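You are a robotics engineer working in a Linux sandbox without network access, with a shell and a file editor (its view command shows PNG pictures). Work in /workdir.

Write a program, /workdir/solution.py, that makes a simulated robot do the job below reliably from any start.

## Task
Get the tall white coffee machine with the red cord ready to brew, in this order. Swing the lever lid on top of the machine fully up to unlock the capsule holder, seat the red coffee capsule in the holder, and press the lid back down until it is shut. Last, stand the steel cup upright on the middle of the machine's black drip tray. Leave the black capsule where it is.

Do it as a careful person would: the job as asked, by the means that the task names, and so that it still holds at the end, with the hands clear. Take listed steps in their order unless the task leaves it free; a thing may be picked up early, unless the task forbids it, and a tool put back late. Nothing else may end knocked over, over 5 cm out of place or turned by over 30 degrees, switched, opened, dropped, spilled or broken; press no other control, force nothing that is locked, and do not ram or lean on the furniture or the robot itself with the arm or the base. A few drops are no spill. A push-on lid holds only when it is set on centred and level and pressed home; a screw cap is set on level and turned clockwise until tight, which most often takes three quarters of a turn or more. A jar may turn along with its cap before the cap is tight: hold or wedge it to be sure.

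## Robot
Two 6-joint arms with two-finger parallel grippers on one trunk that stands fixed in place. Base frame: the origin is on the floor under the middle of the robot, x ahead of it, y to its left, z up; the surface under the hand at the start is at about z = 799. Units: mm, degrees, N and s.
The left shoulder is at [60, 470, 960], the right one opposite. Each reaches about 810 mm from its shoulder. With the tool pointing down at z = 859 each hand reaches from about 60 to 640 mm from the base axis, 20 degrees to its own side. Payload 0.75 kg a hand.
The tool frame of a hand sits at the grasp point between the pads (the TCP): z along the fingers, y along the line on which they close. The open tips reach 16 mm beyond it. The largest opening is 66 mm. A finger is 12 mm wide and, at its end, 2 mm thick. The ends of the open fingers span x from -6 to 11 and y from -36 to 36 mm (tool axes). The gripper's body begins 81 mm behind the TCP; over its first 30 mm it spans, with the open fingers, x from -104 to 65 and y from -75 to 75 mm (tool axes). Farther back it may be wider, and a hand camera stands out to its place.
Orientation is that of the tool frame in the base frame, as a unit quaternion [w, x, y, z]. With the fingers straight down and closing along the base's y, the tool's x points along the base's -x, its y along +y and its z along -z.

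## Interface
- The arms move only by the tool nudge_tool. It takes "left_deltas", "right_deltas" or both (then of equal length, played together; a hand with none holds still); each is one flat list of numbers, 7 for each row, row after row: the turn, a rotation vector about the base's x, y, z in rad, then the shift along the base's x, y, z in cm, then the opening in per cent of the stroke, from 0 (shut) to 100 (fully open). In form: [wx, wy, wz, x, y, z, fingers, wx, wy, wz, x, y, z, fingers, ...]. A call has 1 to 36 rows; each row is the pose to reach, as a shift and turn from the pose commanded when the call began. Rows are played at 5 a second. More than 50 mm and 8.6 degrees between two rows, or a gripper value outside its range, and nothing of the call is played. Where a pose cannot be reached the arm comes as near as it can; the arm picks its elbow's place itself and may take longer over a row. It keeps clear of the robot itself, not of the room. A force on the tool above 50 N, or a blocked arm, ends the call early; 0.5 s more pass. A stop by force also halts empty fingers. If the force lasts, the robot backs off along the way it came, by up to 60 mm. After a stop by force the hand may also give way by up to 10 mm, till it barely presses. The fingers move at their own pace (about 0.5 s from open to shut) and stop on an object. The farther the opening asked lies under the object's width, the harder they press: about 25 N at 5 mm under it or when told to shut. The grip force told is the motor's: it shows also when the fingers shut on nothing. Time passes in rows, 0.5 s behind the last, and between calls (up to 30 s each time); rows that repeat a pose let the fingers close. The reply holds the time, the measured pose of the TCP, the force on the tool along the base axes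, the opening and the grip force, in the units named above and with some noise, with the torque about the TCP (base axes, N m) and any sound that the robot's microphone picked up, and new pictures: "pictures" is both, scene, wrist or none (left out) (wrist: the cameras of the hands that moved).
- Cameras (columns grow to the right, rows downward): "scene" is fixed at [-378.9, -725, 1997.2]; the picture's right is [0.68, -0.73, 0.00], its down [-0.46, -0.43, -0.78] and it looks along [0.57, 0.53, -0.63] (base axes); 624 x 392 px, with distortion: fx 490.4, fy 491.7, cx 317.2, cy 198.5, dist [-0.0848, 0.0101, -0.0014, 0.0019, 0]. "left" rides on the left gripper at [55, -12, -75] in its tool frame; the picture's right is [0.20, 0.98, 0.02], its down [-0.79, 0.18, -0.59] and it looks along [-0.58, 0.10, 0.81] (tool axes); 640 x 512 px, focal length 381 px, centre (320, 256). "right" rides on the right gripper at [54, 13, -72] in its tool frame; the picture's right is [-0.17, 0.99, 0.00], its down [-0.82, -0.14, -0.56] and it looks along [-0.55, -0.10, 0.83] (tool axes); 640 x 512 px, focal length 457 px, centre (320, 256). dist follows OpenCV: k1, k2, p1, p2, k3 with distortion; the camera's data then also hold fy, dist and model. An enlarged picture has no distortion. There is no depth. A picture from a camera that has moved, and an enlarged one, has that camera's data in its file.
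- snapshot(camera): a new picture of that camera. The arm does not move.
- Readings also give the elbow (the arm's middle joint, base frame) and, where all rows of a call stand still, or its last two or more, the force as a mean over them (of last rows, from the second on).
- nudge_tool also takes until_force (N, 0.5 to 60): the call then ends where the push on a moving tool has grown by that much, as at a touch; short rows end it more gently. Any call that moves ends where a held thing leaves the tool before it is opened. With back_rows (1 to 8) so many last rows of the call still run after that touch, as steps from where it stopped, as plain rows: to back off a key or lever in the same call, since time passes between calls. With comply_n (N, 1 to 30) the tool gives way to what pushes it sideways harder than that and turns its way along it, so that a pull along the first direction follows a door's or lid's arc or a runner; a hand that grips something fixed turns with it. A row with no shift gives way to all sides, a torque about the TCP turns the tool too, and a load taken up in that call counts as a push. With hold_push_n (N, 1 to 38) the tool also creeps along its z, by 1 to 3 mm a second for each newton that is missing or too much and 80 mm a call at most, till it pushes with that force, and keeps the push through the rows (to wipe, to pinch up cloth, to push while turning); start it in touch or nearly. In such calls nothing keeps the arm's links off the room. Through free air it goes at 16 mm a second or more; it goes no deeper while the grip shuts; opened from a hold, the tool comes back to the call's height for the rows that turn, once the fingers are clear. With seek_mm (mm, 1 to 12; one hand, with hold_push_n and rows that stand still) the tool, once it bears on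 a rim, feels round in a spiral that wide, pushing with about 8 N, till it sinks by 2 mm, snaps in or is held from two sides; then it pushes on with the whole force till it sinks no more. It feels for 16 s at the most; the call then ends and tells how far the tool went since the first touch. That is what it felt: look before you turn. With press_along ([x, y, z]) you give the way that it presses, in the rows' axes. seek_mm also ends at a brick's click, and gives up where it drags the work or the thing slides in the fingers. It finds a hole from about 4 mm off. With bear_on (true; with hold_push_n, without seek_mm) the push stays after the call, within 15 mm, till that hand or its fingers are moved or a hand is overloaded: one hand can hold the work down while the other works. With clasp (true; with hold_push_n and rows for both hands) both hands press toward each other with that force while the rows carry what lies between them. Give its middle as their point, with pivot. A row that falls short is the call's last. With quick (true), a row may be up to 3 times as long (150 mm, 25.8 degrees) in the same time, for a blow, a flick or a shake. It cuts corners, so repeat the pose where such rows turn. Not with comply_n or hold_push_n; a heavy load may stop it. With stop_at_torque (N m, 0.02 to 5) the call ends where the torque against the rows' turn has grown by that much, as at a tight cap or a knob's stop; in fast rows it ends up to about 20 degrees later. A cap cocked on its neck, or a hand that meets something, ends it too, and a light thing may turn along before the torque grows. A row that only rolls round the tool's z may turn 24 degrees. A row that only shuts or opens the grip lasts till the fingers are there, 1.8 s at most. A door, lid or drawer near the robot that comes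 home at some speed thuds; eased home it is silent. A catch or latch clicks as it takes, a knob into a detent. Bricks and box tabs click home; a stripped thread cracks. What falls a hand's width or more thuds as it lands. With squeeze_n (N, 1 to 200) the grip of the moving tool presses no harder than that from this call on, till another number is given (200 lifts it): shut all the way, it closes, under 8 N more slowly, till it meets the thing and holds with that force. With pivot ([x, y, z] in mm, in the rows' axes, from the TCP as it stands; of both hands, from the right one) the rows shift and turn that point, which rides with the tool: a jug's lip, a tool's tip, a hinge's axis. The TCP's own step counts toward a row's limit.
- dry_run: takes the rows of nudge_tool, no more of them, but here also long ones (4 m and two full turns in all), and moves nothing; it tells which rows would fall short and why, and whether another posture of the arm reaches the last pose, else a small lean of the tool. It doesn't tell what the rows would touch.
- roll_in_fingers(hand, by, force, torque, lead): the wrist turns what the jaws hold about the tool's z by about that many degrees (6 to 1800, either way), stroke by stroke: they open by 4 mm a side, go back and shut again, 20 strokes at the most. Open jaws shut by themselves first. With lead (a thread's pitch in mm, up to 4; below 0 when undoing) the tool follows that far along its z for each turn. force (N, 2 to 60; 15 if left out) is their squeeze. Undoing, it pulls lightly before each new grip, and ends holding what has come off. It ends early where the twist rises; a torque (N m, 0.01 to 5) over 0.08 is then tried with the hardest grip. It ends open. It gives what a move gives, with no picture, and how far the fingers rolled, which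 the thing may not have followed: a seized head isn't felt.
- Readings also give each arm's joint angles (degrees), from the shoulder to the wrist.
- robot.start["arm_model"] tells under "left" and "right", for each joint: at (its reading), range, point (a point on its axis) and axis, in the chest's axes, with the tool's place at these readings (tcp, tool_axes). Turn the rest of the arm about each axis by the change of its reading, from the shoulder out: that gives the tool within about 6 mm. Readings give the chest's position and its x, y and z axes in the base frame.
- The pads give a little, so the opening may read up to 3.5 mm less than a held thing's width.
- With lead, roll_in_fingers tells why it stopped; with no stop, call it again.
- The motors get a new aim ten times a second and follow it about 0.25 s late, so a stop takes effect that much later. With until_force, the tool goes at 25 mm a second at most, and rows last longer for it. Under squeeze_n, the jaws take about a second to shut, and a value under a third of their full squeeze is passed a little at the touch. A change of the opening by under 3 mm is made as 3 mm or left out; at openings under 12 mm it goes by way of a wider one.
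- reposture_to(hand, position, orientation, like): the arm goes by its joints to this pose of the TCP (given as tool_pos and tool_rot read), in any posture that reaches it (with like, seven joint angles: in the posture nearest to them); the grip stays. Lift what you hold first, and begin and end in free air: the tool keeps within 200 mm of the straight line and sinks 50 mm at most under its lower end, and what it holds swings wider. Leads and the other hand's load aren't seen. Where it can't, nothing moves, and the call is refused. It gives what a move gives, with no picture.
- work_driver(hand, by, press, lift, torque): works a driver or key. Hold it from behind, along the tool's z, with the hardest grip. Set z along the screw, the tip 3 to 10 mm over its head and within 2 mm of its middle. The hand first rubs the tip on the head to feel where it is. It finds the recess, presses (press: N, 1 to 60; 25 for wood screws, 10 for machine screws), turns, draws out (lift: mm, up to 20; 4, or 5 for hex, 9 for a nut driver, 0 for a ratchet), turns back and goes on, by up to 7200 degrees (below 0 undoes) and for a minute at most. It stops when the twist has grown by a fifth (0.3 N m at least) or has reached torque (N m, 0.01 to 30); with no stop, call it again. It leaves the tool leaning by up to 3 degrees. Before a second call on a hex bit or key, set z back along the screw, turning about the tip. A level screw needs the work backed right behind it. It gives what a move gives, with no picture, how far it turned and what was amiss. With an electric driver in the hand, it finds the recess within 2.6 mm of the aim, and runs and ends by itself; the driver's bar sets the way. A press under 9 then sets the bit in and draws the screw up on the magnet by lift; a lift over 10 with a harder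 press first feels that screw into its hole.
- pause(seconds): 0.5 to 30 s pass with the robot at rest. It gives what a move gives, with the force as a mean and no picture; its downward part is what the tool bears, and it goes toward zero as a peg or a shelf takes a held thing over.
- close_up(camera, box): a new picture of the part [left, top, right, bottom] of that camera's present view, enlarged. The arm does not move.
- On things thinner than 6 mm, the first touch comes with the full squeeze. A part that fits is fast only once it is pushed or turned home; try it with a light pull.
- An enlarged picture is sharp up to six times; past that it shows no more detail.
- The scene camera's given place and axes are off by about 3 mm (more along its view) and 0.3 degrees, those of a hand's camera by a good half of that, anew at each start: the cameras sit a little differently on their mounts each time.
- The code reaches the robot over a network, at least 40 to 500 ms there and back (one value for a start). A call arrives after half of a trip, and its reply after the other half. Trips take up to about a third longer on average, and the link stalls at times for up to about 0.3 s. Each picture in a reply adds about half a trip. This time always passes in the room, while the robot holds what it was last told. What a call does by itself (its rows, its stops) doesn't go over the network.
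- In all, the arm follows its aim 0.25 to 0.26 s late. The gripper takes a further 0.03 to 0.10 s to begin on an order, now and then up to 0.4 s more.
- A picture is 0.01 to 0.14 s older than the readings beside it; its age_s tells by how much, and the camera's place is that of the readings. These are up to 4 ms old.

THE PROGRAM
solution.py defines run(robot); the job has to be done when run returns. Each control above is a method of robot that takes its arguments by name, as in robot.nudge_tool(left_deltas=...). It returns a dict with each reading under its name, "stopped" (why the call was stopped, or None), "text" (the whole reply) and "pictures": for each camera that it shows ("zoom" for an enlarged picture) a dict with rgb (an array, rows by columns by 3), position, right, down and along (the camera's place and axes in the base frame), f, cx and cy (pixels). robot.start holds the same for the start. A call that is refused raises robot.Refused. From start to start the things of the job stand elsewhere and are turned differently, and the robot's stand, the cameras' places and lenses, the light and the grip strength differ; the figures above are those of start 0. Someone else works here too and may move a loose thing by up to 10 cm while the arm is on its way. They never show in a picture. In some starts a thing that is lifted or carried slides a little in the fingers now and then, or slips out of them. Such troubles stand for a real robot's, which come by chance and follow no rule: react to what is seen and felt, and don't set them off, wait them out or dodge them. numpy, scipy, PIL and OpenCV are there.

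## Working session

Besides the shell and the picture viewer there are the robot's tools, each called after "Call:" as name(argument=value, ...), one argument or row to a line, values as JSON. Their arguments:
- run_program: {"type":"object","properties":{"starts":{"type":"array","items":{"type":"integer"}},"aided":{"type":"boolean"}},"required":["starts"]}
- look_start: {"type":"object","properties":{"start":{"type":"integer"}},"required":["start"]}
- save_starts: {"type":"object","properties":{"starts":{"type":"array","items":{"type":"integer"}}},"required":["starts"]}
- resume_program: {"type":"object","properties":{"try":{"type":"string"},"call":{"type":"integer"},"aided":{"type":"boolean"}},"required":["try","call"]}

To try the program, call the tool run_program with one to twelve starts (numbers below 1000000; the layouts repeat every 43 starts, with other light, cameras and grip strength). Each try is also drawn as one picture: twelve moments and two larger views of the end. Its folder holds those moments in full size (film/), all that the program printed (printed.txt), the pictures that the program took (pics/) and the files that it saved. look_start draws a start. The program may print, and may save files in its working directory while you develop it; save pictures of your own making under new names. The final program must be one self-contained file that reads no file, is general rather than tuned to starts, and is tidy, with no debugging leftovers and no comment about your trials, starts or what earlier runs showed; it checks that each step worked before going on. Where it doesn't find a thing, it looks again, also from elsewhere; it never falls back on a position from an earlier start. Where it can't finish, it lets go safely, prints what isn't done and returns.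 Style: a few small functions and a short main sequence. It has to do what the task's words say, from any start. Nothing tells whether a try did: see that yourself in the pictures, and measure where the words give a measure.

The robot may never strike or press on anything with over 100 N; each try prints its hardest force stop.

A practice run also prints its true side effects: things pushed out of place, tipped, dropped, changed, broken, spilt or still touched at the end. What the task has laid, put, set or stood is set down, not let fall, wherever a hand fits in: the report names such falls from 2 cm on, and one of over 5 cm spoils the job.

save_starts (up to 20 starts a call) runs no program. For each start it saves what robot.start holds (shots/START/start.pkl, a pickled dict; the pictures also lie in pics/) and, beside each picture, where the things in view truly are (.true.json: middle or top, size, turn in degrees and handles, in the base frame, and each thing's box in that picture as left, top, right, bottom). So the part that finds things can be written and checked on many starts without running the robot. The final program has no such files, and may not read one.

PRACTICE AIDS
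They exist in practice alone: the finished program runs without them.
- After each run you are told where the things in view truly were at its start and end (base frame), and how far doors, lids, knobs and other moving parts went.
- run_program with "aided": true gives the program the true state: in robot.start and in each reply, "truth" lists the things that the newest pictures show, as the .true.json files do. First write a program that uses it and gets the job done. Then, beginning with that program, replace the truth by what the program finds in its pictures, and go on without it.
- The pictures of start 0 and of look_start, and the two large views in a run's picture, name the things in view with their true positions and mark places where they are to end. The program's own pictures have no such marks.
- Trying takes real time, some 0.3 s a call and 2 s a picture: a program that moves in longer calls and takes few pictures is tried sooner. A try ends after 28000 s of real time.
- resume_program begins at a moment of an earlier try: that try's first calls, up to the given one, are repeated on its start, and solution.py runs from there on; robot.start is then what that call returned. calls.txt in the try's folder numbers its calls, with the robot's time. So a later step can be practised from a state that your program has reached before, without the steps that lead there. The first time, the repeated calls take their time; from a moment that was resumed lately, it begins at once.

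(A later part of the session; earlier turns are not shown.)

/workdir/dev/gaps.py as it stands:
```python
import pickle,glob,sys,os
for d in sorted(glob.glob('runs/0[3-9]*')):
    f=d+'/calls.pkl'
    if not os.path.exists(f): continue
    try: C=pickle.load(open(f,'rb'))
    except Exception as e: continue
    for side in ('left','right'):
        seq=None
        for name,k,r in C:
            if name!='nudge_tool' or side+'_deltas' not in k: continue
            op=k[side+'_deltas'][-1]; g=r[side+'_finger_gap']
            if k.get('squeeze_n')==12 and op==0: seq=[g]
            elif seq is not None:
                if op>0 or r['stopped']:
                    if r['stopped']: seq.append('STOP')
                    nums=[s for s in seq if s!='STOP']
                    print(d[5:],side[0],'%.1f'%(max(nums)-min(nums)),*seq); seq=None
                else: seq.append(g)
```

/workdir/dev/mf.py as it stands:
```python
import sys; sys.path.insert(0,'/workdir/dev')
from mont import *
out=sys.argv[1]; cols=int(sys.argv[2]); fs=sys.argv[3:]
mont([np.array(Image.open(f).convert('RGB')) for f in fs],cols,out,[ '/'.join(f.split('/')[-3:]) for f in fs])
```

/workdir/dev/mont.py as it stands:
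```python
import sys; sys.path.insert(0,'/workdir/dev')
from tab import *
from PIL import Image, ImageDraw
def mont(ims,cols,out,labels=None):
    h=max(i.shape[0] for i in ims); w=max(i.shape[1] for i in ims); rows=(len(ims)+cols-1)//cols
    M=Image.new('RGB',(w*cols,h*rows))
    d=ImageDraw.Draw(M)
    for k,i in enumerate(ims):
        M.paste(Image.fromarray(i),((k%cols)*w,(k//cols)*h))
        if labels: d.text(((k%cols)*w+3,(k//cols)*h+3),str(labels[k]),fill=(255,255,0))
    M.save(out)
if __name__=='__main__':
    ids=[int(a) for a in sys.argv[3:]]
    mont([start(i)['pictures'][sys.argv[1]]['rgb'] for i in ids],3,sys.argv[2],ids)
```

Call:
run_program(
  starts=[448,451,358,310,38,4],
)

```text
start 448: the program ran to its end; ended at 353 s after 187 calls; force stops 0; side effects: none; picture: runs/060_start448/film.png
truly, at the start (base frame, mm): capsule lid middle [594.0, -287.0, 1144.0], turned to -0.0 degrees (shut 0.0, open 100.0); coffee capsule middle [481.0, 186.0, 814.0], turned 175.0 degrees; steel cup middle [447.0, 300.0, 838.0], turned 25.0 degrees; coffee machine drip tray top [563.0, -290.0, 867.0], turned -85.0 degrees; long coffee key middle [524.0, -311.0, 1043.0], slid to -0.0 (shut 0.0, open 2.0); espresso key middle [521.0, -275.0, 1043.0], slid to -0.0 (shut 0.0, open 2.0); television power key middle [637.0, -681.0, 1065.0], slid to -0.0 (shut 0.0, open 2.0); capsule coffee machine middle [639.0, -283.0, 962.0], turned -85.0 degrees
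truly, at the end (base frame, mm): capsule lid middle [594.0, -286.0, 1144.0], turned to -0.0 degrees (shut 0.0, open 100.0); coffee capsule middle [591.0, -287.0, 1119.0], turned 106.0 degrees; steel cup middle [559.0, -286.0, 905.0], turned 14.0 degrees; coffee machine drip tray top [563.0, -290.0, 867.0], turned -85.0 degrees; long coffee key middle [524.0, -311.0, 1043.0], slid to -0.0 (shut 0.0, open 2.0); espresso key middle [521.0, -275.0, 1043.0], slid to -0.0 (shut 0.0, open 2.0); long spoon middle [388.0, 824.0, 802.0], turned 177.0 degrees
truly, parts that move: capsule lid turns from 0 (shut) to 100 (open) degrees: -0 at the start, -0 to 100 on the way, -0 at the end; long coffee key slides from 0 (shut) to 2 (open) mm: -0 at the start, -0 to -0 on the way, -0 at the end; espresso key slides from 0 (shut) to 2 (open) mm: -0 at the start, -0 to -0 on the way, -0 at the end; television power key slides from 0 (shut) to 2 (open) mm: -0 at the start, -0 to -0 on the way, -0 at the end; humidifier mist dial turns from 0 (shut) to 120 (open) degrees: 0 at the start, 0 to 0 on the way, 0 at the end; long counter near door turns from 0 (shut) to 100 (open) degrees: 0 at the start, 0 to 0 on the way, 0 at the end; long counter far door turns from 0 (shut) to 100 (open) degrees: 0 at the start, 0 to 0 on the way, 0 at the end
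The machine is ready to brew.

start 451: the program ran to its end; ended at 273 s after 135 calls; force stops 0; side effects: none; picture: runs/060_start451/film.png
truly, at the start (base frame, mm): capsule lid middle [442.0, -764.0, 1144.0], turned to -0.0 degrees (shut 0.0, open 100.0); coffee capsule middle [699.0, -302.0, 813.0], turned -106.0 degrees; steel cup middle [725.0, -214.0, 840.0], turned -51.0 degrees; coffee machine drip tray top [415.0, -748.0, 867.0], turned -121.0 degrees; long coffee key middle [370.0, -743.0, 1043.0], slid to -0.0 (shut 0.0, open 2.0); espresso key middle [389.0, -712.0, 1043.0], slid to -0.0 (shut 0.0, open 2.0); capsule coffee machine middle [481.0, -787.0, 962.0], turned -121.0 degrees
truly, at the end (base frame, mm): capsule lid middle [442.0, -764.0, 1144.0], turned to -0.0 degrees (shut 0.0, open 100.0); coffee capsule middle [441.0, -763.0, 1118.0], turned -150.0 degrees; steel cup middle [414.0, -748.0, 907.0], turned -110.0 degrees; coffee machine drip tray top [415.0, -748.0, 867.0], turned -121.0 degrees; capsule coffee machine middle [481.0, -787.0, 962.0], turned -121.0 degrees
truly, parts that move: capsule lid turns from 0 (shut) to 100 (open) degrees: -0 at the start, -0 to 100 on the way, -0 at the end; long coffee key slides from 0 (shut) to 2 (open) mm: -0 at the start, -0 to -0 on the way, -0 at the end; espresso key slides from 0 (shut) to 2 (open) mm: -0 at the start, -0 to -0 on the way, -0 at the end; humidifier mist dial turns from 0 (shut) to 120 (open) degrees: 0 at the start, 0 to 0 on the way, 0 at the end; long counter near door turns from 0 (shut) to 100 (open) degrees: 0 at the start, 0 to 0 on the way, 0 at the end; long counter far door turns from 0 (shut) to 100 (open) degrees: 0 at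 the start, 0 to 0 on the way, 0 at the end
The machine is ready to brew.

start 358: the program ran to its end; ended at 296 s after 174 calls; force stops 0; side effects: steel cup tipped; picture: runs/060_start358/film.png
truly, at the start (base frame, mm): capsule lid middle [564.0, -292.0, 1147.0], turned to -0.0 degrees (shut 0.0, open 100.0); coffee capsule middle [322.0, 160.0, 816.0], turned 130.0 degrees; capsule holder top [559.0, -293.0, 1107.0], turned -79.0 degrees; steel cup middle [291.0, 420.0, 845.0], turned 150.0 degrees; coffee machine drip tray top [533.0, -298.0, 869.0], turned -79.0 degrees; humidifier tank middle [625.0, 550.0, 957.0], turned -87.0 degrees; humidifier mist dial middle [544.0, 491.0, 844.0], turned to 0.0 degrees (shut 0.0, open 120.0); capsule coffee machine middle [608.0, -284.0, 965.0], turned -79.0 degrees; television power key middle [648.0, -679.0, 1067.0], slid to -0.0 (shut 0.0, open 2.0); humidifier middle [626.0, 520.0, 927.0], turned -87.0 degrees
truly, at the end (base frame, mm): capsule lid middle [564.0, -291.0, 1147.0], turned to -0.0 degrees (shut 0.0, open 100.0); capsule holder top [559.0, -293.0, 1107.0], turned -79.0 degrees; steel cup middle [472.0, -180.0, 832.0], turned 179.0 degrees; coffee machine drip tray top [533.0, -298.0, 869.0], turned -79.0 degrees; humidifier mist dial middle [544.0, 491.0, 844.0], turned to 0.0 degrees (shut 0.0, open 120.0); humidifier tank middle [625.0, 550.0, 957.0], turned -87.0 degrees
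truly, parts that move: capsule lid turns from 0 (shut) to 100 (open) degrees: -0 at the start, -0 to 100 on the way, -0 at the end; humidifier mist dial turns from 0 (shut) to 120 (open) degrees: 0 at the start, 0 to 0 on the way, 0 at the end; television power key slides from 0 (shut) to 2 (open) mm: -0 at the start, -0 to -0 on the way, -0 at the end; toaster browning dial turns from 0 (shut) to 250 (open) degrees: 100 at the start, 100 to 100 on the way, 100 at the end; toaster cancel button slides from 0 (shut) to 2 (open) mm: -0 at the start, -0 to -0 on the way, -0 at the end; espresso key slides from 0 (shut) to 2 (open) mm: -0 at the start, -0 to -0 on the way, -0 at the end; long coffee key slides from 0 (shut) to 2 (open) mm: -0 at the start, -0 to -0 on the way, -0 at the end
Trying to stand the cup on the tray: the right arm was stopped: stopped in row 6 (right hand): the held thing left the tool; the commanded pose is now the measured one
Trying to stand the cup on the tray: the steel cup does not stand where it was expected
Trying to stand the cup on the tray: the steel cup does not stand where it was expected
Trying to stand the cup on the tray: the steel cup does not stand where it was expected
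Trying to stand the cup on the tray: the steel cup does not stand where it was expected
Trying to stand the cup on the tray: the steel cup does not stand where it was expected
Not done: stand the cup on the tray

start 310: the program ran to its end; ended at 316 s after 204 calls; force stops 0; side effects: none; picture: runs/060_start310/film.png
truly, at the start (base frame, mm): capsule lid middle [556.0, -266.0, 1135.0], turned to -0.0 degrees (shut 0.0, open 100.0); coffee capsule middle [394.0, 204.0, 805.0], turned 25.0 degrees; capsule holder top [552.0, -268.0, 1096.0], turned -81.0 degrees; steel cup middle [332.0, 369.0, 828.0], turned 170.0 degrees; coffee machine drip tray top [525.0, -272.0, 858.0], turned -81.0 degrees; humidifier mist dial middle [556.0, 516.0, 833.0], turned to 0.0 degrees (shut 0.0, open 120.0); humidifier tank middle [638.0, 573.0, 946.0], turned -89.0 degrees; capsule coffee machine middle [601.0, -260.0, 954.0], turned -81.0 degrees
truly, at the end (base frame, mm): capsule lid middle [556.0, -266.0, 1135.0], turned to -0.0 degrees (shut 0.0, open 100.0); coffee capsule middle [554.0, -269.0, 1110.0], turned -17.0 degrees; capsule holder top [551.0, -267.0, 1096.0], turned -81.0 degrees; steel cup middle [523.0, -269.0, 895.0], turned 159.0 degrees; coffee machine drip tray top [525.0, -272.0, 858.0], turned -81.0 degrees; humidifier mist dial middle [556.0, 516.0, 833.0], turned to 0.0 degrees (shut 0.0, open 120.0)
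truly, parts that move: capsule lid turns from 0 (shut) to 100 (open) degrees: -0 at the start, -0 to 100 on the way, -0 at the end; humidifier mist dial turns from 0 (shut) to 120 (open) degrees: 0 at the start, 0 to 0 on the way, 0 at the end; espresso key slides from 0 (shut) to 2 (open) mm: -0 at the start, -0 to -0 on the way, -0 at the end; long coffee key slides from 0 (shut) to 2 (open) mm: -0 at the start, -0 to -0 on the way, -0 at the end
The machine is ready to brew.

start 38: the program ran to its end; ended at 314 s after 187 calls; force stops 0; side effects: none; picture: runs/060_start38/film.png
truly, at the start (base frame, mm): capsule lid middle [561.0, -318.0, 1147.0], turned to -0.0 degrees (shut 0.0, open 100.0); coffee capsule middle [351.0, 194.0, 816.0], turned 169.0 degrees; steel cup middle [530.0, 205.0, 843.0], turned -86.0 degrees; coffee machine drip tray top [529.0, -322.0, 869.0], turned -85.0 degrees; capsule coffee machine middle [606.0, -315.0, 965.0], turned -85.0 degrees; television power key middle [606.0, -712.0, 1068.0], slid to -0.0 (shut 0.0, open 2.0); humidifier mist dial middle [621.0, 462.0, 844.0], turned to 0.0 degrees (shut 0.0, open 120.0)
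truly, at the end (base frame, mm): capsule lid middle [561.0, -319.0, 1147.0], turned to -0.0 degrees (shut 0.0, open 100.0); steel cup middle [529.0, -322.0, 910.0], turned -68.0 degrees; coffee machine drip tray top [530.0, -323.0, 869.0], turned -85.0 degrees; long coffee key middle [491.0, -344.0, 1045.0], slid to -0.0 (shut 0.0, open 2.0); capsule coffee machine middle [606.0, -315.0, 965.0], turned -85.0 degrees
truly, parts that move: capsule lid turns from 0 (shut) to 100 (open) degrees: -0 at the start, -0 to 100 on the way, -0 at the end; television power key slides from 0 (shut) to 2 (open) mm: -0 at the start, -0 to -0 on the way, -0 at the end; humidifier mist dial turns from 0 (shut) to 120 (open) degrees: 0 at the start, 0 to 0 on the way, 0 at the end; espresso key slides from 0 (shut) to 2 (open) mm: -0 at the start, -0 to -0 on the way, -0 at the end; long coffee key slides from 0 (shut) to 2 (open) mm: -0 at the start, -0 to -0 on the way, -0 at the end
The machine is ready to brew.

start 4: the program ran to its end; ended at 341 s after 187 calls; force stops 0; side effects: none; picture: runs/060_start4/film.png
truly, at the start (base frame, mm): capsule lid middle [610.0, -375.0, 1145.0], turned to -0.0 degrees (shut 0.0, open 100.0); coffee capsule middle [536.0, 141.0, 815.0], turned -135.0 degrees; capsule holder top [606.0, -375.0, 1106.0], turned -86.0 degrees; steel cup middle [508.0, 275.0, 839.0], turned 0.0 degrees; coffee machine drip tray top [579.0, -377.0, 868.0], turned -86.0 degrees; long coffee key middle [540.0, -398.0, 1044.0], slid to -0.0 (shut 0.0, open 2.0); espresso key middle [537.0, -362.0, 1044.0], slid to -0.0 (shut 0.0, open 2.0); capsule coffee machine middle [656.0, -372.0, 963.0], turned -86.0 degrees; long spoon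 middle [427.0, 740.0, 803.0], turned 176.0 degrees
truly, at the end (base frame, mm): capsule lid middle [610.0, -374.0, 1145.0], turned to -0.0 degrees (shut 0.0, open 100.0); coffee capsule middle [608.0, -376.0, 1120.0], turned 161.0 degrees; capsule holder top [606.0, -375.0, 1106.0], turned -87.0 degrees; steel cup middle [580.0, -374.0, 906.0], turned -33.0 degrees; coffee machine drip tray top [579.0, -376.0, 868.0], turned -87.0 degrees; long coffee key middle [539.0, -397.0, 1044.0], slid to -0.0 (shut 0.0, open 2.0); espresso key middle [537.0, -361.0, 1044.0], slid to -0.0 (shut 0.0, open 2.0)
truly, parts that move: capsule lid turns from 0 (shut) to 100 (open) degrees: -0 at the start, -0 to 100 on the way, -0 at the end; long coffee key slides from 0 (shut) to 2 (open) mm: -0 at the start, -0 to -0 on the way, -0 at the end; espresso key slides from 0 (shut) to 2 (open) mm: -0 at the start, -0 to -0 on the way, -0 at the end; humidifier mist dial turns from 0 (shut) to 120 (open) degrees: 0 at the start, 0 to 0 on the way, 0 at the end
The machine is ready to brew.
```

```bash
cd /workdir && grep -n "" runs/060_start358/log.txt | awk '/PICK right steel/{f=1} f' | head -30 | cut -c1-210; grep -n "" runs/060_start358/calls.txt | sed -n 128,140p; ls runs/060_start358/pics | tail -32 | grep png | tr '\n' ' '; python3 dev/gaps.py | grep ^060
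```

```text
143:105 PICK right steel cup 11.1 -30.0 45.0
144:105  travel right [(0, 0)] -4.7
145:106   mv r 20 [271.4 -24.5 954 ] e [0.4 0.5 -1.3] q [78 12 107 -53 45 88] F [-2 -14 0] 49.7
146:108 inspect steel cup [375.2 -4.4 888.5] (array([371.7, -13.8, 884.4]), np.float64(1.1)) 
147:108   correct r [0 0 -6.1 1.1 -0.4 0 ] -> [0.7 0.4 0.1 -2.3 -1.6 0.2 7.3 9.4 2.7]
148:109   mv r 8 [332.7 -2.1 913 ] e [-0.8 0 1.5] q [70 22 101 -55 38 86] F [-7 -13 1] 49.7
149:111 inspect steel cup [371.5 -13.6 884.3] (array([370.2, -13.8, 884.7]), np.float64(1.0)) 
150:111   correct r [0 0 -6.4 0.7 -0.6 0 ] -> [0.7 0.4 0 -2.3 -1.6 0.3 7.3 9.4 2.3]
151:112   mv r 2 [347.8 6.5 902.9] e [-0.9 0.5 0.9] q [68 25 98 -55 36 85] F [-6 -13 2] 49.7
152:113   mv r 7 [368.7 14.9 880.4] e [0.9 -0.4 -0.3] q [66 30 95 -57 34 86] F [-7 -14 3] 49.7
153:114   fingers 0 9.2
154:115   !! nudge_tool {'stopped': 'stopped in row 6 (right hand): the held thing left the tool; the commanded pose is now the measured one', 'stopped in row 6 (right hand)': 'the held thing left the tool; the
155:115 TROUBLE the right arm was stopped: stopped in row 6 (right hand): the held thing left the tool; the commanded pose is now the measured one
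156:115  travel left [(0, 0)] -2.0
157:115  travel left [(0, 0)] -2.0
158:115  travel left [(0, 0)] -2.0
159:116   mv r 7 [359.3 11.9 948.6] e [1.3 1.8 11.6] q [68 22 94 -51 39 79] F [8 16 -5] 1.6
160:116 handover 15.9 [451.7 -81.5 884.7] 12.5
161:116  travel right [(0, 0)] -3.7
162:117   mv r 8 [459.4 -51.4 910.3] e [1.1 1.3 -0.2] q [55 28 91 -51 39 81] F [-10 -13 0] 1.6
163:119 hold 1.6 [5.8 -26.7 -12 ] False 
164:120   mv r 6 [459.4 -50.7 902.4] e [1.1 1.9 11.8] q [55 28 93 -55 37 84] F [2 6 12] 1.6
165:121   !! nudge_tool {'stopped': 'stopped in row 2 (right hand): the held thing left the tool; the commanded pose is now the measured one', 'stopped in row 2 (right hand)': 'the held thing left the tool; the
166:121  travel right [(3, 0)] -3.9
167:122   mv r 2 [434.4 -92.4 920.5] e [3.8 2.6 11.7] q [55 19 104 -56 37 87] F [10 13 -3] 0.0
168:123   mv r 18 [201.9 -467.2 997.4] e [-0.8 -0.6 2.2] q [0 -62 147 0 76 0] F [8 2 7] 0.0
169:123  travel right [(0, 0)] -6.1
170:124   mv r 12 [390.2 -293.3 1052.6] e [0.9 0.9 -1.3] q [30 -9 104 -3 72 20] F [-10 -7 -6] 65.9
171:126   sight 1.0
172:126   correct r [0.3 -0.2 -0.1 -0.2 0.6 0 ] -> [0.8 0.4 0 -2.2 -1.3 0.3 9.2 9.6 3.3]
128:128 224.5 s close_up
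129:129 226.2 s nudge_tool
130:130 229.0 s nudge_tool
131:131 229.9 s nudge_tool
132:132 231.0 s pause
133:133 231.2 s snapshot
134:134 235.5 s nudge_tool
135:135 238.6 s nudge_tool
136:136 239.7 s pause
137:137 239.8 s snapshot
138:138 240.1 s snapshot
139:139 240.5 s close_up
140:140 244.1 s nudge_tool
166_right.png 167_scene.png 168_zoom.png 172_right.png 177_right.png 178_scene.png 179_zoom.png 183_right.png 188_right.png 189_scene.png 190_zoom.png 194_right.png 199_right.png 200_scene.png 201_zoom.png 205_right.png 060_start310 l 0.2 3.0 3.2 3.2 3.2 3.2 3.2 3.2 3.2 3.2 3.2 3.2
060_start310 r 1.2 7.0 6.0 6.0 6.0 6.0 6.0 6.0 6.0 6.0 6.0 6.0 5.8 5.8
060_start358 l 0.0 3.1 3.1 3.1 3.1 3.1 3.1 3.1 3.1 3.1
060_start358 r 0.0 9.2 STOP
060_start38 l 0.4 2.5 2.1 2.1 2.1 2.1 2.1 2.1 2.1 2.3 2.3
060_start38 r 0.0 5.0 5.0 5.0 5.0 5.0 5.0 5.0 5.0 5.0 5.0 5.0 5.0 5.0 5.0
060_start4 l 0.0 2.6 2.6 2.6 2.6 2.6 2.6 2.6 2.6 2.6 2.6
060_start4 r 1.9 6.4 6.1 6.1 4.6 4.6 4.6 4.5 4.5 4.5 4.5 4.5 4.5
060_start448 l 0.9 3.4 2.8 2.8 2.8 2.8 2.5 2.5 2.5 2.8
060_start448 r 1.0 7.8 6.8 6.8 6.8 6.8 6.8 6.8 6.8 6.8 6.8 6.8 6.8
060_start451 r 0.2 9.3 9.3 9.2 9.2 9.2 9.2 9.2 9.2 9.2 9.2 9.1 9.1 9.1 9.1
```

```bash
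cd /workdir && for f in $(grep -l "left the tool" runs/*/log.txt); do echo == $f; grep -E "  mv |!! nudge|fingers" $f | grep -B1 -A2 "left the tool" | sed -e "s/{'stopped': 'stopped in \(row [0-9]*\).*/\1/" | cut -c1-120 | head -12; done 2>&1 | head -90
```

```text
== runs/011_start10/log.txt
22   fingers 0 35.7
23   !! nudge_tool row 6
== runs/011_start3/log.txt
20   fingers 0 35.9
21   !! nudge_tool row 6
== runs/021_start1/log.txt
44   mv r 7 [481.8 -397 1198.6] e [0.7 -0.8 0.9] q [13 -6 78 -6 75 7] F [15 5 12] 37.7
47   !! nudge_tool row 6
48   mv r 7 [501.1 -372 1230.5] e [-1.7 -0.8 8.5] q [16 2 61 -7 84 9] F [-15 -4 -16] 0.0
51   fingers 25.0 25.0
== runs/023_start19/log.txt
130   mv l 6 [336.7 295 903 ] e [-1 0.5 -0.6] q [-30 -11 138 -10 30 16] F [0 1 -12] 2.9
133   !! nudge_tool row 15
136   mv l 18 [195.8 473 1001.7] e [1.6 -1.2 11.8] q [-2 -63 145 1 76 -2] F [8 -2 6] 0.0
137   mv l 1 [193.1 473.6 990.8] e [-1 -0.8 1.1] q [0 -62 147 0 75 0] F [-6 -3 7] 0.0
== runs/025_start20/log.txt
115   mv r 6 [532.3 -308.7 894.8] e [-2.3 3 -4.9] q [10 19 113 69 26 -94] F [2 0 -8] 5.5
118   !! nudge_tool row 10
121   !! nudge_tool {'stops so far': '1, the hardest at 50 N'}
121   mv r 15 [200.1 -469.1 1008.9] e [1.9 1.2 5.3] q [2 -62 146 -1 75 3] F [9 -2 5] 0.0
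== runs/026_start38/log.txt
147   mv r 6 [407.9 9.8 899.1] e [2.6 -2 3.7] q [62 30 88 -52 33 79] F [-1 0 -9] 4.8
150   !! nudge_tool row 12
151   mv l 1 [187.8 474.7 1017.8] e [0.7 1.8 1 ] q [1 -61 141 0 80 1] F [-7 -3 -10] 50.0
152   mv l 1 [188 475.5 989.8] e [1.2 2.7 3 ] q [2 -62 146 -1 75 2] F [7 3 8] 50.0
== runs/027_start153/log.txt
150   mv r 6 [436 -41.6 900.5] e [0.3 -2 0.8] q [58 29 92 -55 33 83] F [0 -1 -10] 5.2
153   !! nudge_tool row 8
154   mv r 18 [194.3 -477.3 1005.7] e [3.5 2.3 9.1] q [0 -62 146 0 75 0] F [9 3 5] 0.0
155   mv r 13 [400.1 -271.9 1055.3] e [-0.5 -0.4 0.4] q [34 -6 100 -4 67 23] F [-10 -9 -5] 65.5
== runs/033_start310/log.txt
141   mv l 6 [360.2 394 889.6] e [0.6 0.7 0.6] q [-7 -9 142 -26 28 47] F [5 -3 -11] 3.0
144   !! nudge_tool row 10
145   mv l 16 [194.2 471.1 1008.8] e [1.9 -0.8 7.4] q [-2 -62 146 1 75 -2] F [10 -4 5] 0.0
146   mv r 12 [380.7 -270.6 1065 ] e [2.7 -0.6 1.4] q [34 -12 108 -8 64 32] F [-12 -9 -6] 66.0
== runs/034_start358/log.txt
117   mv r 6 [371.1 19.4 903.5] e [1.8 1.2 2.8] q [67 28 93 -55 36 82] F [0 -1 -10] 6.8
120   !! nudge_tool row 7
121   mv r 19 [203.1 -464.1 1004 ] e [0.4 2 9.1] q [0 -63 146 1 76 0] F [8 -1 7] 0.0
122   mv r 13 [390.3 -293.2 1053.9] e [0.9 0.5 0.4] q [30 -10 103 -3 72 20] F [-9 -8 -5] 66.1
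== runs/044_start13/log.txt
25   fingers 0 57.5
26   !! nudge_tool row 4
27   fingers 66.0 65.9
28   mv r 8 [672.2 -290.1 929.4] e [3.3 3.4 18.2] q [17 33 86 -27 4 29] F [16 7 -6] 65.9
== runs/045_start41/log.txt
28   fingers 0 18.4
31   !! nudge_tool row 2
32   !! nudge_tool row 4
33   mv r 26 [185.3 -476.4 1031.2] e [2.4 -0.6 23.5] q [-6 -61 142 4 79 -7] F [8 0 6] 0.0
34   mv r 2 [182.5 -473.8 1008.7] e [-0.6 1.3 0.6] q [-1 -62 147 1 75 -1] F [5 -3 8] 0.0
== runs/046_start41/log.txt
26   fingers 0 19.4
27   !! nudge_tool row 7
28   fingers 66.0 65.9
29   mv r 25 [186.4 -474.2 1029.7] e [3 1 21.6] q [-5 -61 143 4 78 -5] F [8 2 5] 65.9
== runs/050_start39/log.txt
37   mv r 6 [664 -166.8 889.4] e [-0.1 -0.3 -0 ] q [26 49 52 -2 43 8] F [0 1 -10] 4.0
40   !! nudge_tool row 2
41   mv r 22 [191.8 -468 1013.9] e [1.9 1.6 19.1] q [-1 -63 144 1 77 -1] F [9 -3 7] 0.0
42   mv r 1 [189 -471.5 996.2] e [-0.7 -1.8 1.2] q [1 -63 147 -1 75 2] F [-8 0 6] 0.0
== runs/060_start358/log.txt
114   fingers 0 9.2
115   !! nudge_tool row 6
116   mv r 7 [359.3 11.9 948.6] e [1.3 1.8 11.6] q [68 22 94 -51 39 79] F [8 16 -5] 1.6
117   mv r 8 [459.4 -51.4 910.3] e [1.1 1.3 -0.2] q [55 28 91 -51 39 81] F [-10 -13 0] 1.6
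120   mv r 6 [459.4 -50.7 902.4] e [1.1 1.9 11.8] q [55 28 93 -55 37 84] F [2 6 12] 1.6
121   !! nudge_tool row 2
122   mv r 2 [434.4 -92.4 920.5] e [3.8 2.6 11.7] q [55 19 104 -56 37 87] F [10 13 -3] 0.0
123   mv r 18 [201.9 -467.2 997.4] e [-0.8 -0.6 2.2] q [0 -62 147 0 76 0] F [8 2 7] 0.0
```

View /workdir/runs/060_start358/film.png

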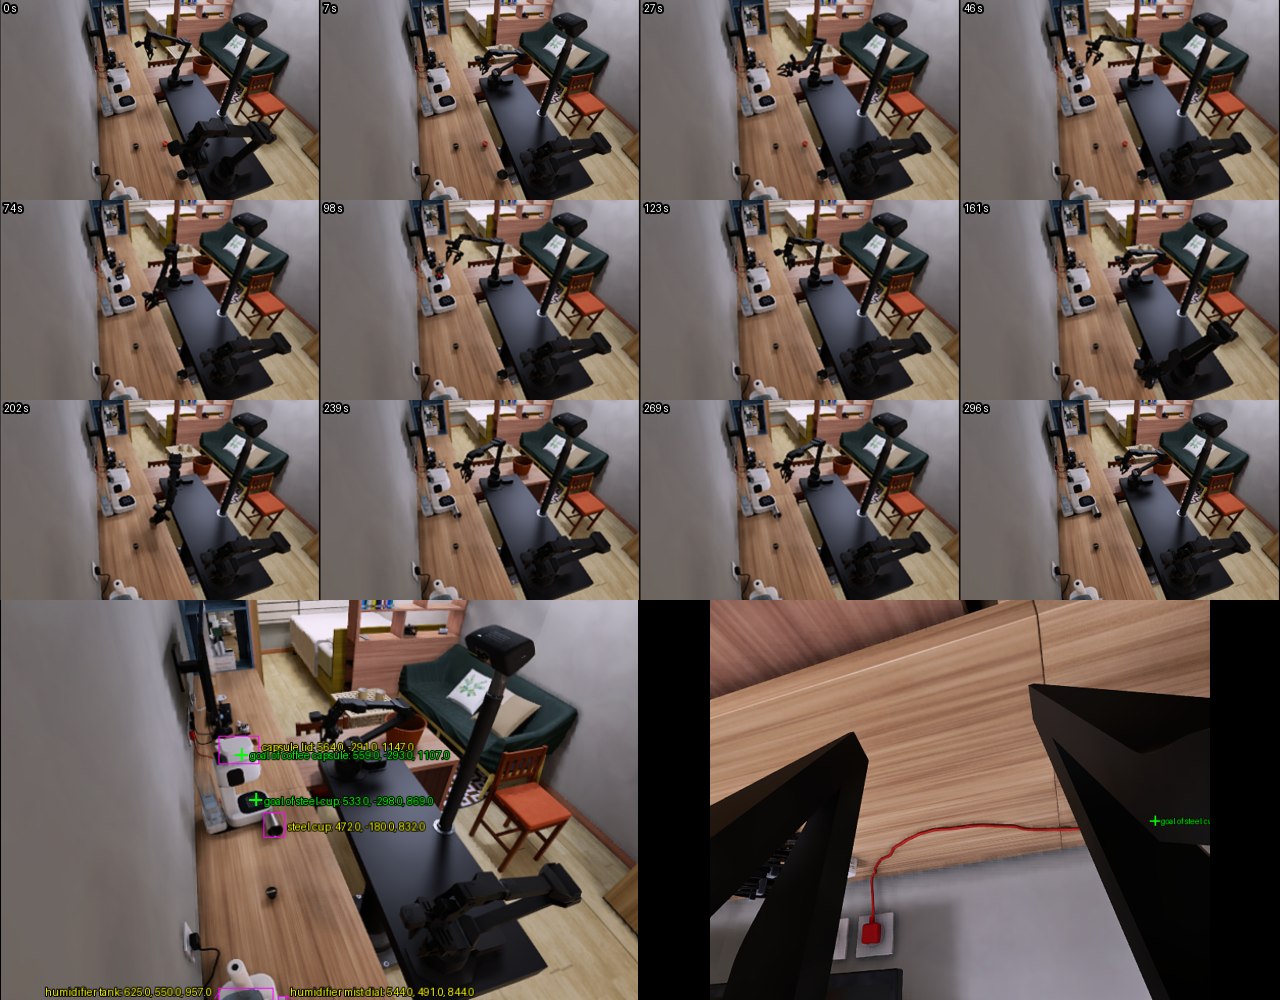

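```bash
cd /workdir && cat > dev/probe.py <<'E'
def run(robot):
    a = robot.pause(seconds=0.5)
    r = robot.snapshot(camera='right')
    print(a['right_finger_gap'], a['right_tool_pos'], [(t['centre'], t.get('tilt'), t.get('foot_top_z')) for t in r['truth'] if t['name']=='steel cup'])
E
cp dev/probe.py solution.py
```

```text
(no output)
```

Call:
resume_program(
  try="060_start358",
  call=115,
  aided=true,
)

```text
start 358: the program ran to its end; ended at 206 s after 2 calls; force stops 0; side effects: steel cup is still touched; picture: runs/061_start358/film.png
truly, at the start (base frame, mm): capsule lid middle [564.0, -292.0, 1147.0], turned to -0.0 degrees (shut 0.0, open 100.0); coffee capsule middle [322.0, 160.0, 816.0], turned 130.0 degrees; capsule holder top [559.0, -293.0, 1107.0], turned -79.0 degrees; steel cup middle [291.0, 420.0, 845.0], turned 150.0 degrees; coffee machine drip tray top [533.0, -298.0, 869.0], turned -79.0 degrees; humidifier tank middle [625.0, 550.0, 957.0], turned -87.0 degrees; humidifier mist dial middle [544.0, 491.0, 844.0], turned to 0.0 degrees (shut 0.0, open 120.0); capsule coffee machine middle [608.0, -284.0, 965.0], turned -79.0 degrees; television power key middle [648.0, -679.0, 1067.0], slid to -0.0 (shut 0.0, open 2.0); humidifier middle [626.0, 520.0, 927.0], turned -87.0 degrees
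truly, at the end (base frame, mm): capsule lid middle [564.0, -291.0, 1147.0], turned to -0.0 degrees (shut 0.0, open 100.0); capsule holder top [559.0, -293.0, 1107.0], turned -79.0 degrees; steel cup middle [376.0, -14.0, 846.0], turned 135.0 degrees; coffee machine drip tray top [533.0, -298.0, 869.0], turned -79.0 degrees; coffee capsule middle [521.0, 134.0, 816.0], turned -177.0 degrees; capsule coffee machine middle [608.0, -283.0, 965.0], turned -79.0 degrees; humidifier mist dial middle [544.0, 491.0, 844.0], turned to 0.0 degrees (shut 0.0, open 120.0); toaster browning dial middle [369.0, 797.0, 840.0], turned to 100.0 degrees (shut 0.0, open 250.0); humidifier tank middle [625.0, 550.0, 957.0], turned -87.0 degrees; coffee machine tank middle [707.0, -265.0, 942.0], turned -79.0 degrees; toaster cancel button middle [370.0, 857.0, 840.0], slid to -0.0 (shut 0.0, open 2.0)
truly, parts that move: capsule lid turns from 0 (shut) to 100 (open) degrees: -0 at the start, -0 to 100 on the way, -0 at the end; humidifier mist dial turns from 0 (shut) to 120 (open) degrees: 0 at the start, 0 to 0 on the way, 0 at the end; television power key slides from 0 (shut) to 2 (open) mm: -0 at the start, -0 to -0 on the way, -0 at the end; toaster browning dial turns from 0 (shut) to 250 (open) degrees: 100 at the start, 100 to 100 on the way, 100 at the end; toaster cancel button slides from 0 (shut) to 2 (open) mm: -0 at the start, -0 to -0 on the way, -0 at the end
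1.6 [368.8, -2.3, 901.1] [([376.0, -14.0, 846.0], 1, [802.0, 889.0])]
```

Call:
resume_program(
  try="060_start358",
  call=121,
  aided=true,
)

```text
start 358: the program ran to its end; ended at 215 s after 2 calls; force stops 0; side effects: steel cup is still touched; picture: runs/062_start358/film.png
truly, at the start (base frame, mm): capsule lid middle [564.0, -292.0, 1147.0], turned to -0.0 degrees (shut 0.0, open 100.0); coffee capsule middle [322.0, 160.0, 816.0], turned 130.0 degrees; capsule holder top [559.0, -293.0, 1107.0], turned -79.0 degrees; steel cup middle [291.0, 420.0, 845.0], turned 150.0 degrees; coffee machine drip tray top [533.0, -298.0, 869.0], turned -79.0 degrees; humidifier tank middle [625.0, 550.0, 957.0], turned -87.0 degrees; humidifier mist dial middle [544.0, 491.0, 844.0], turned to 0.0 degrees (shut 0.0, open 120.0); capsule coffee machine middle [608.0, -284.0, 965.0], turned -79.0 degrees; television power key middle [648.0, -679.0, 1067.0], slid to -0.0 (shut 0.0, open 2.0); humidifier middle [626.0, 520.0, 927.0], turned -87.0 degrees
truly, at the end (base frame, mm): capsule lid middle [564.0, -291.0, 1147.0], turned to -0.0 degrees (shut 0.0, open 100.0); capsule holder top [559.0, -293.0, 1107.0], turned -79.0 degrees; steel cup middle [459.0, -87.0, 846.0], turned 121.0 degrees; coffee machine drip tray top [533.0, -298.0, 869.0], turned -79.0 degrees; coffee capsule middle [521.0, 134.0, 816.0], turned -177.0 degrees; capsule coffee machine middle [608.0, -283.0, 965.0], turned -79.0 degrees; long spoon middle [242.0, 791.0, 805.0], turned -177.0 degrees; coffee machine tank middle [707.0, -265.0, 942.0], turned -79.0 degrees; humidifier mist dial middle [544.0, 491.0, 844.0], turned to 0.0 degrees (shut 0.0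, open 120.0); toaster browning dial middle [369.0, 797.0, 840.0], turned to 100.0 degrees (shut 0.0, open 250.0); humidifier tank middle [625.0, 550.0, 957.0], turned -87.0 degrees
truly, parts that move: capsule lid turns from 0 (shut) to 100 (open) degrees: -0 at the start, -0 to -0 on the way, -0 at the end; humidifier mist dial turns from 0 (shut) to 120 (open) degrees: 0 at the start, 0 to 0 on the way, 0 at the end; television power key slides from 0 (shut) to 2 (open) mm: -0 at the start, -0 to -0 on the way, -0 at the end; toaster browning dial turns from 0 (shut) to 250 (open) degrees: 100 at the start, 100 to 100 on the way, 100 at the end
1.6 [455.5, -69.2, 899.5] [([459.0, -87.0, 846.0], 3, [801.0, 891.0])]
```

```bash
cd /workdir && cp dev/final_055.py solution.py && python3 dev/mf.py dev/x.png 2 runs/061_start358/pics/*_right.png runs/062_start358/pics/*_right.png
```

```text
(no output)
```

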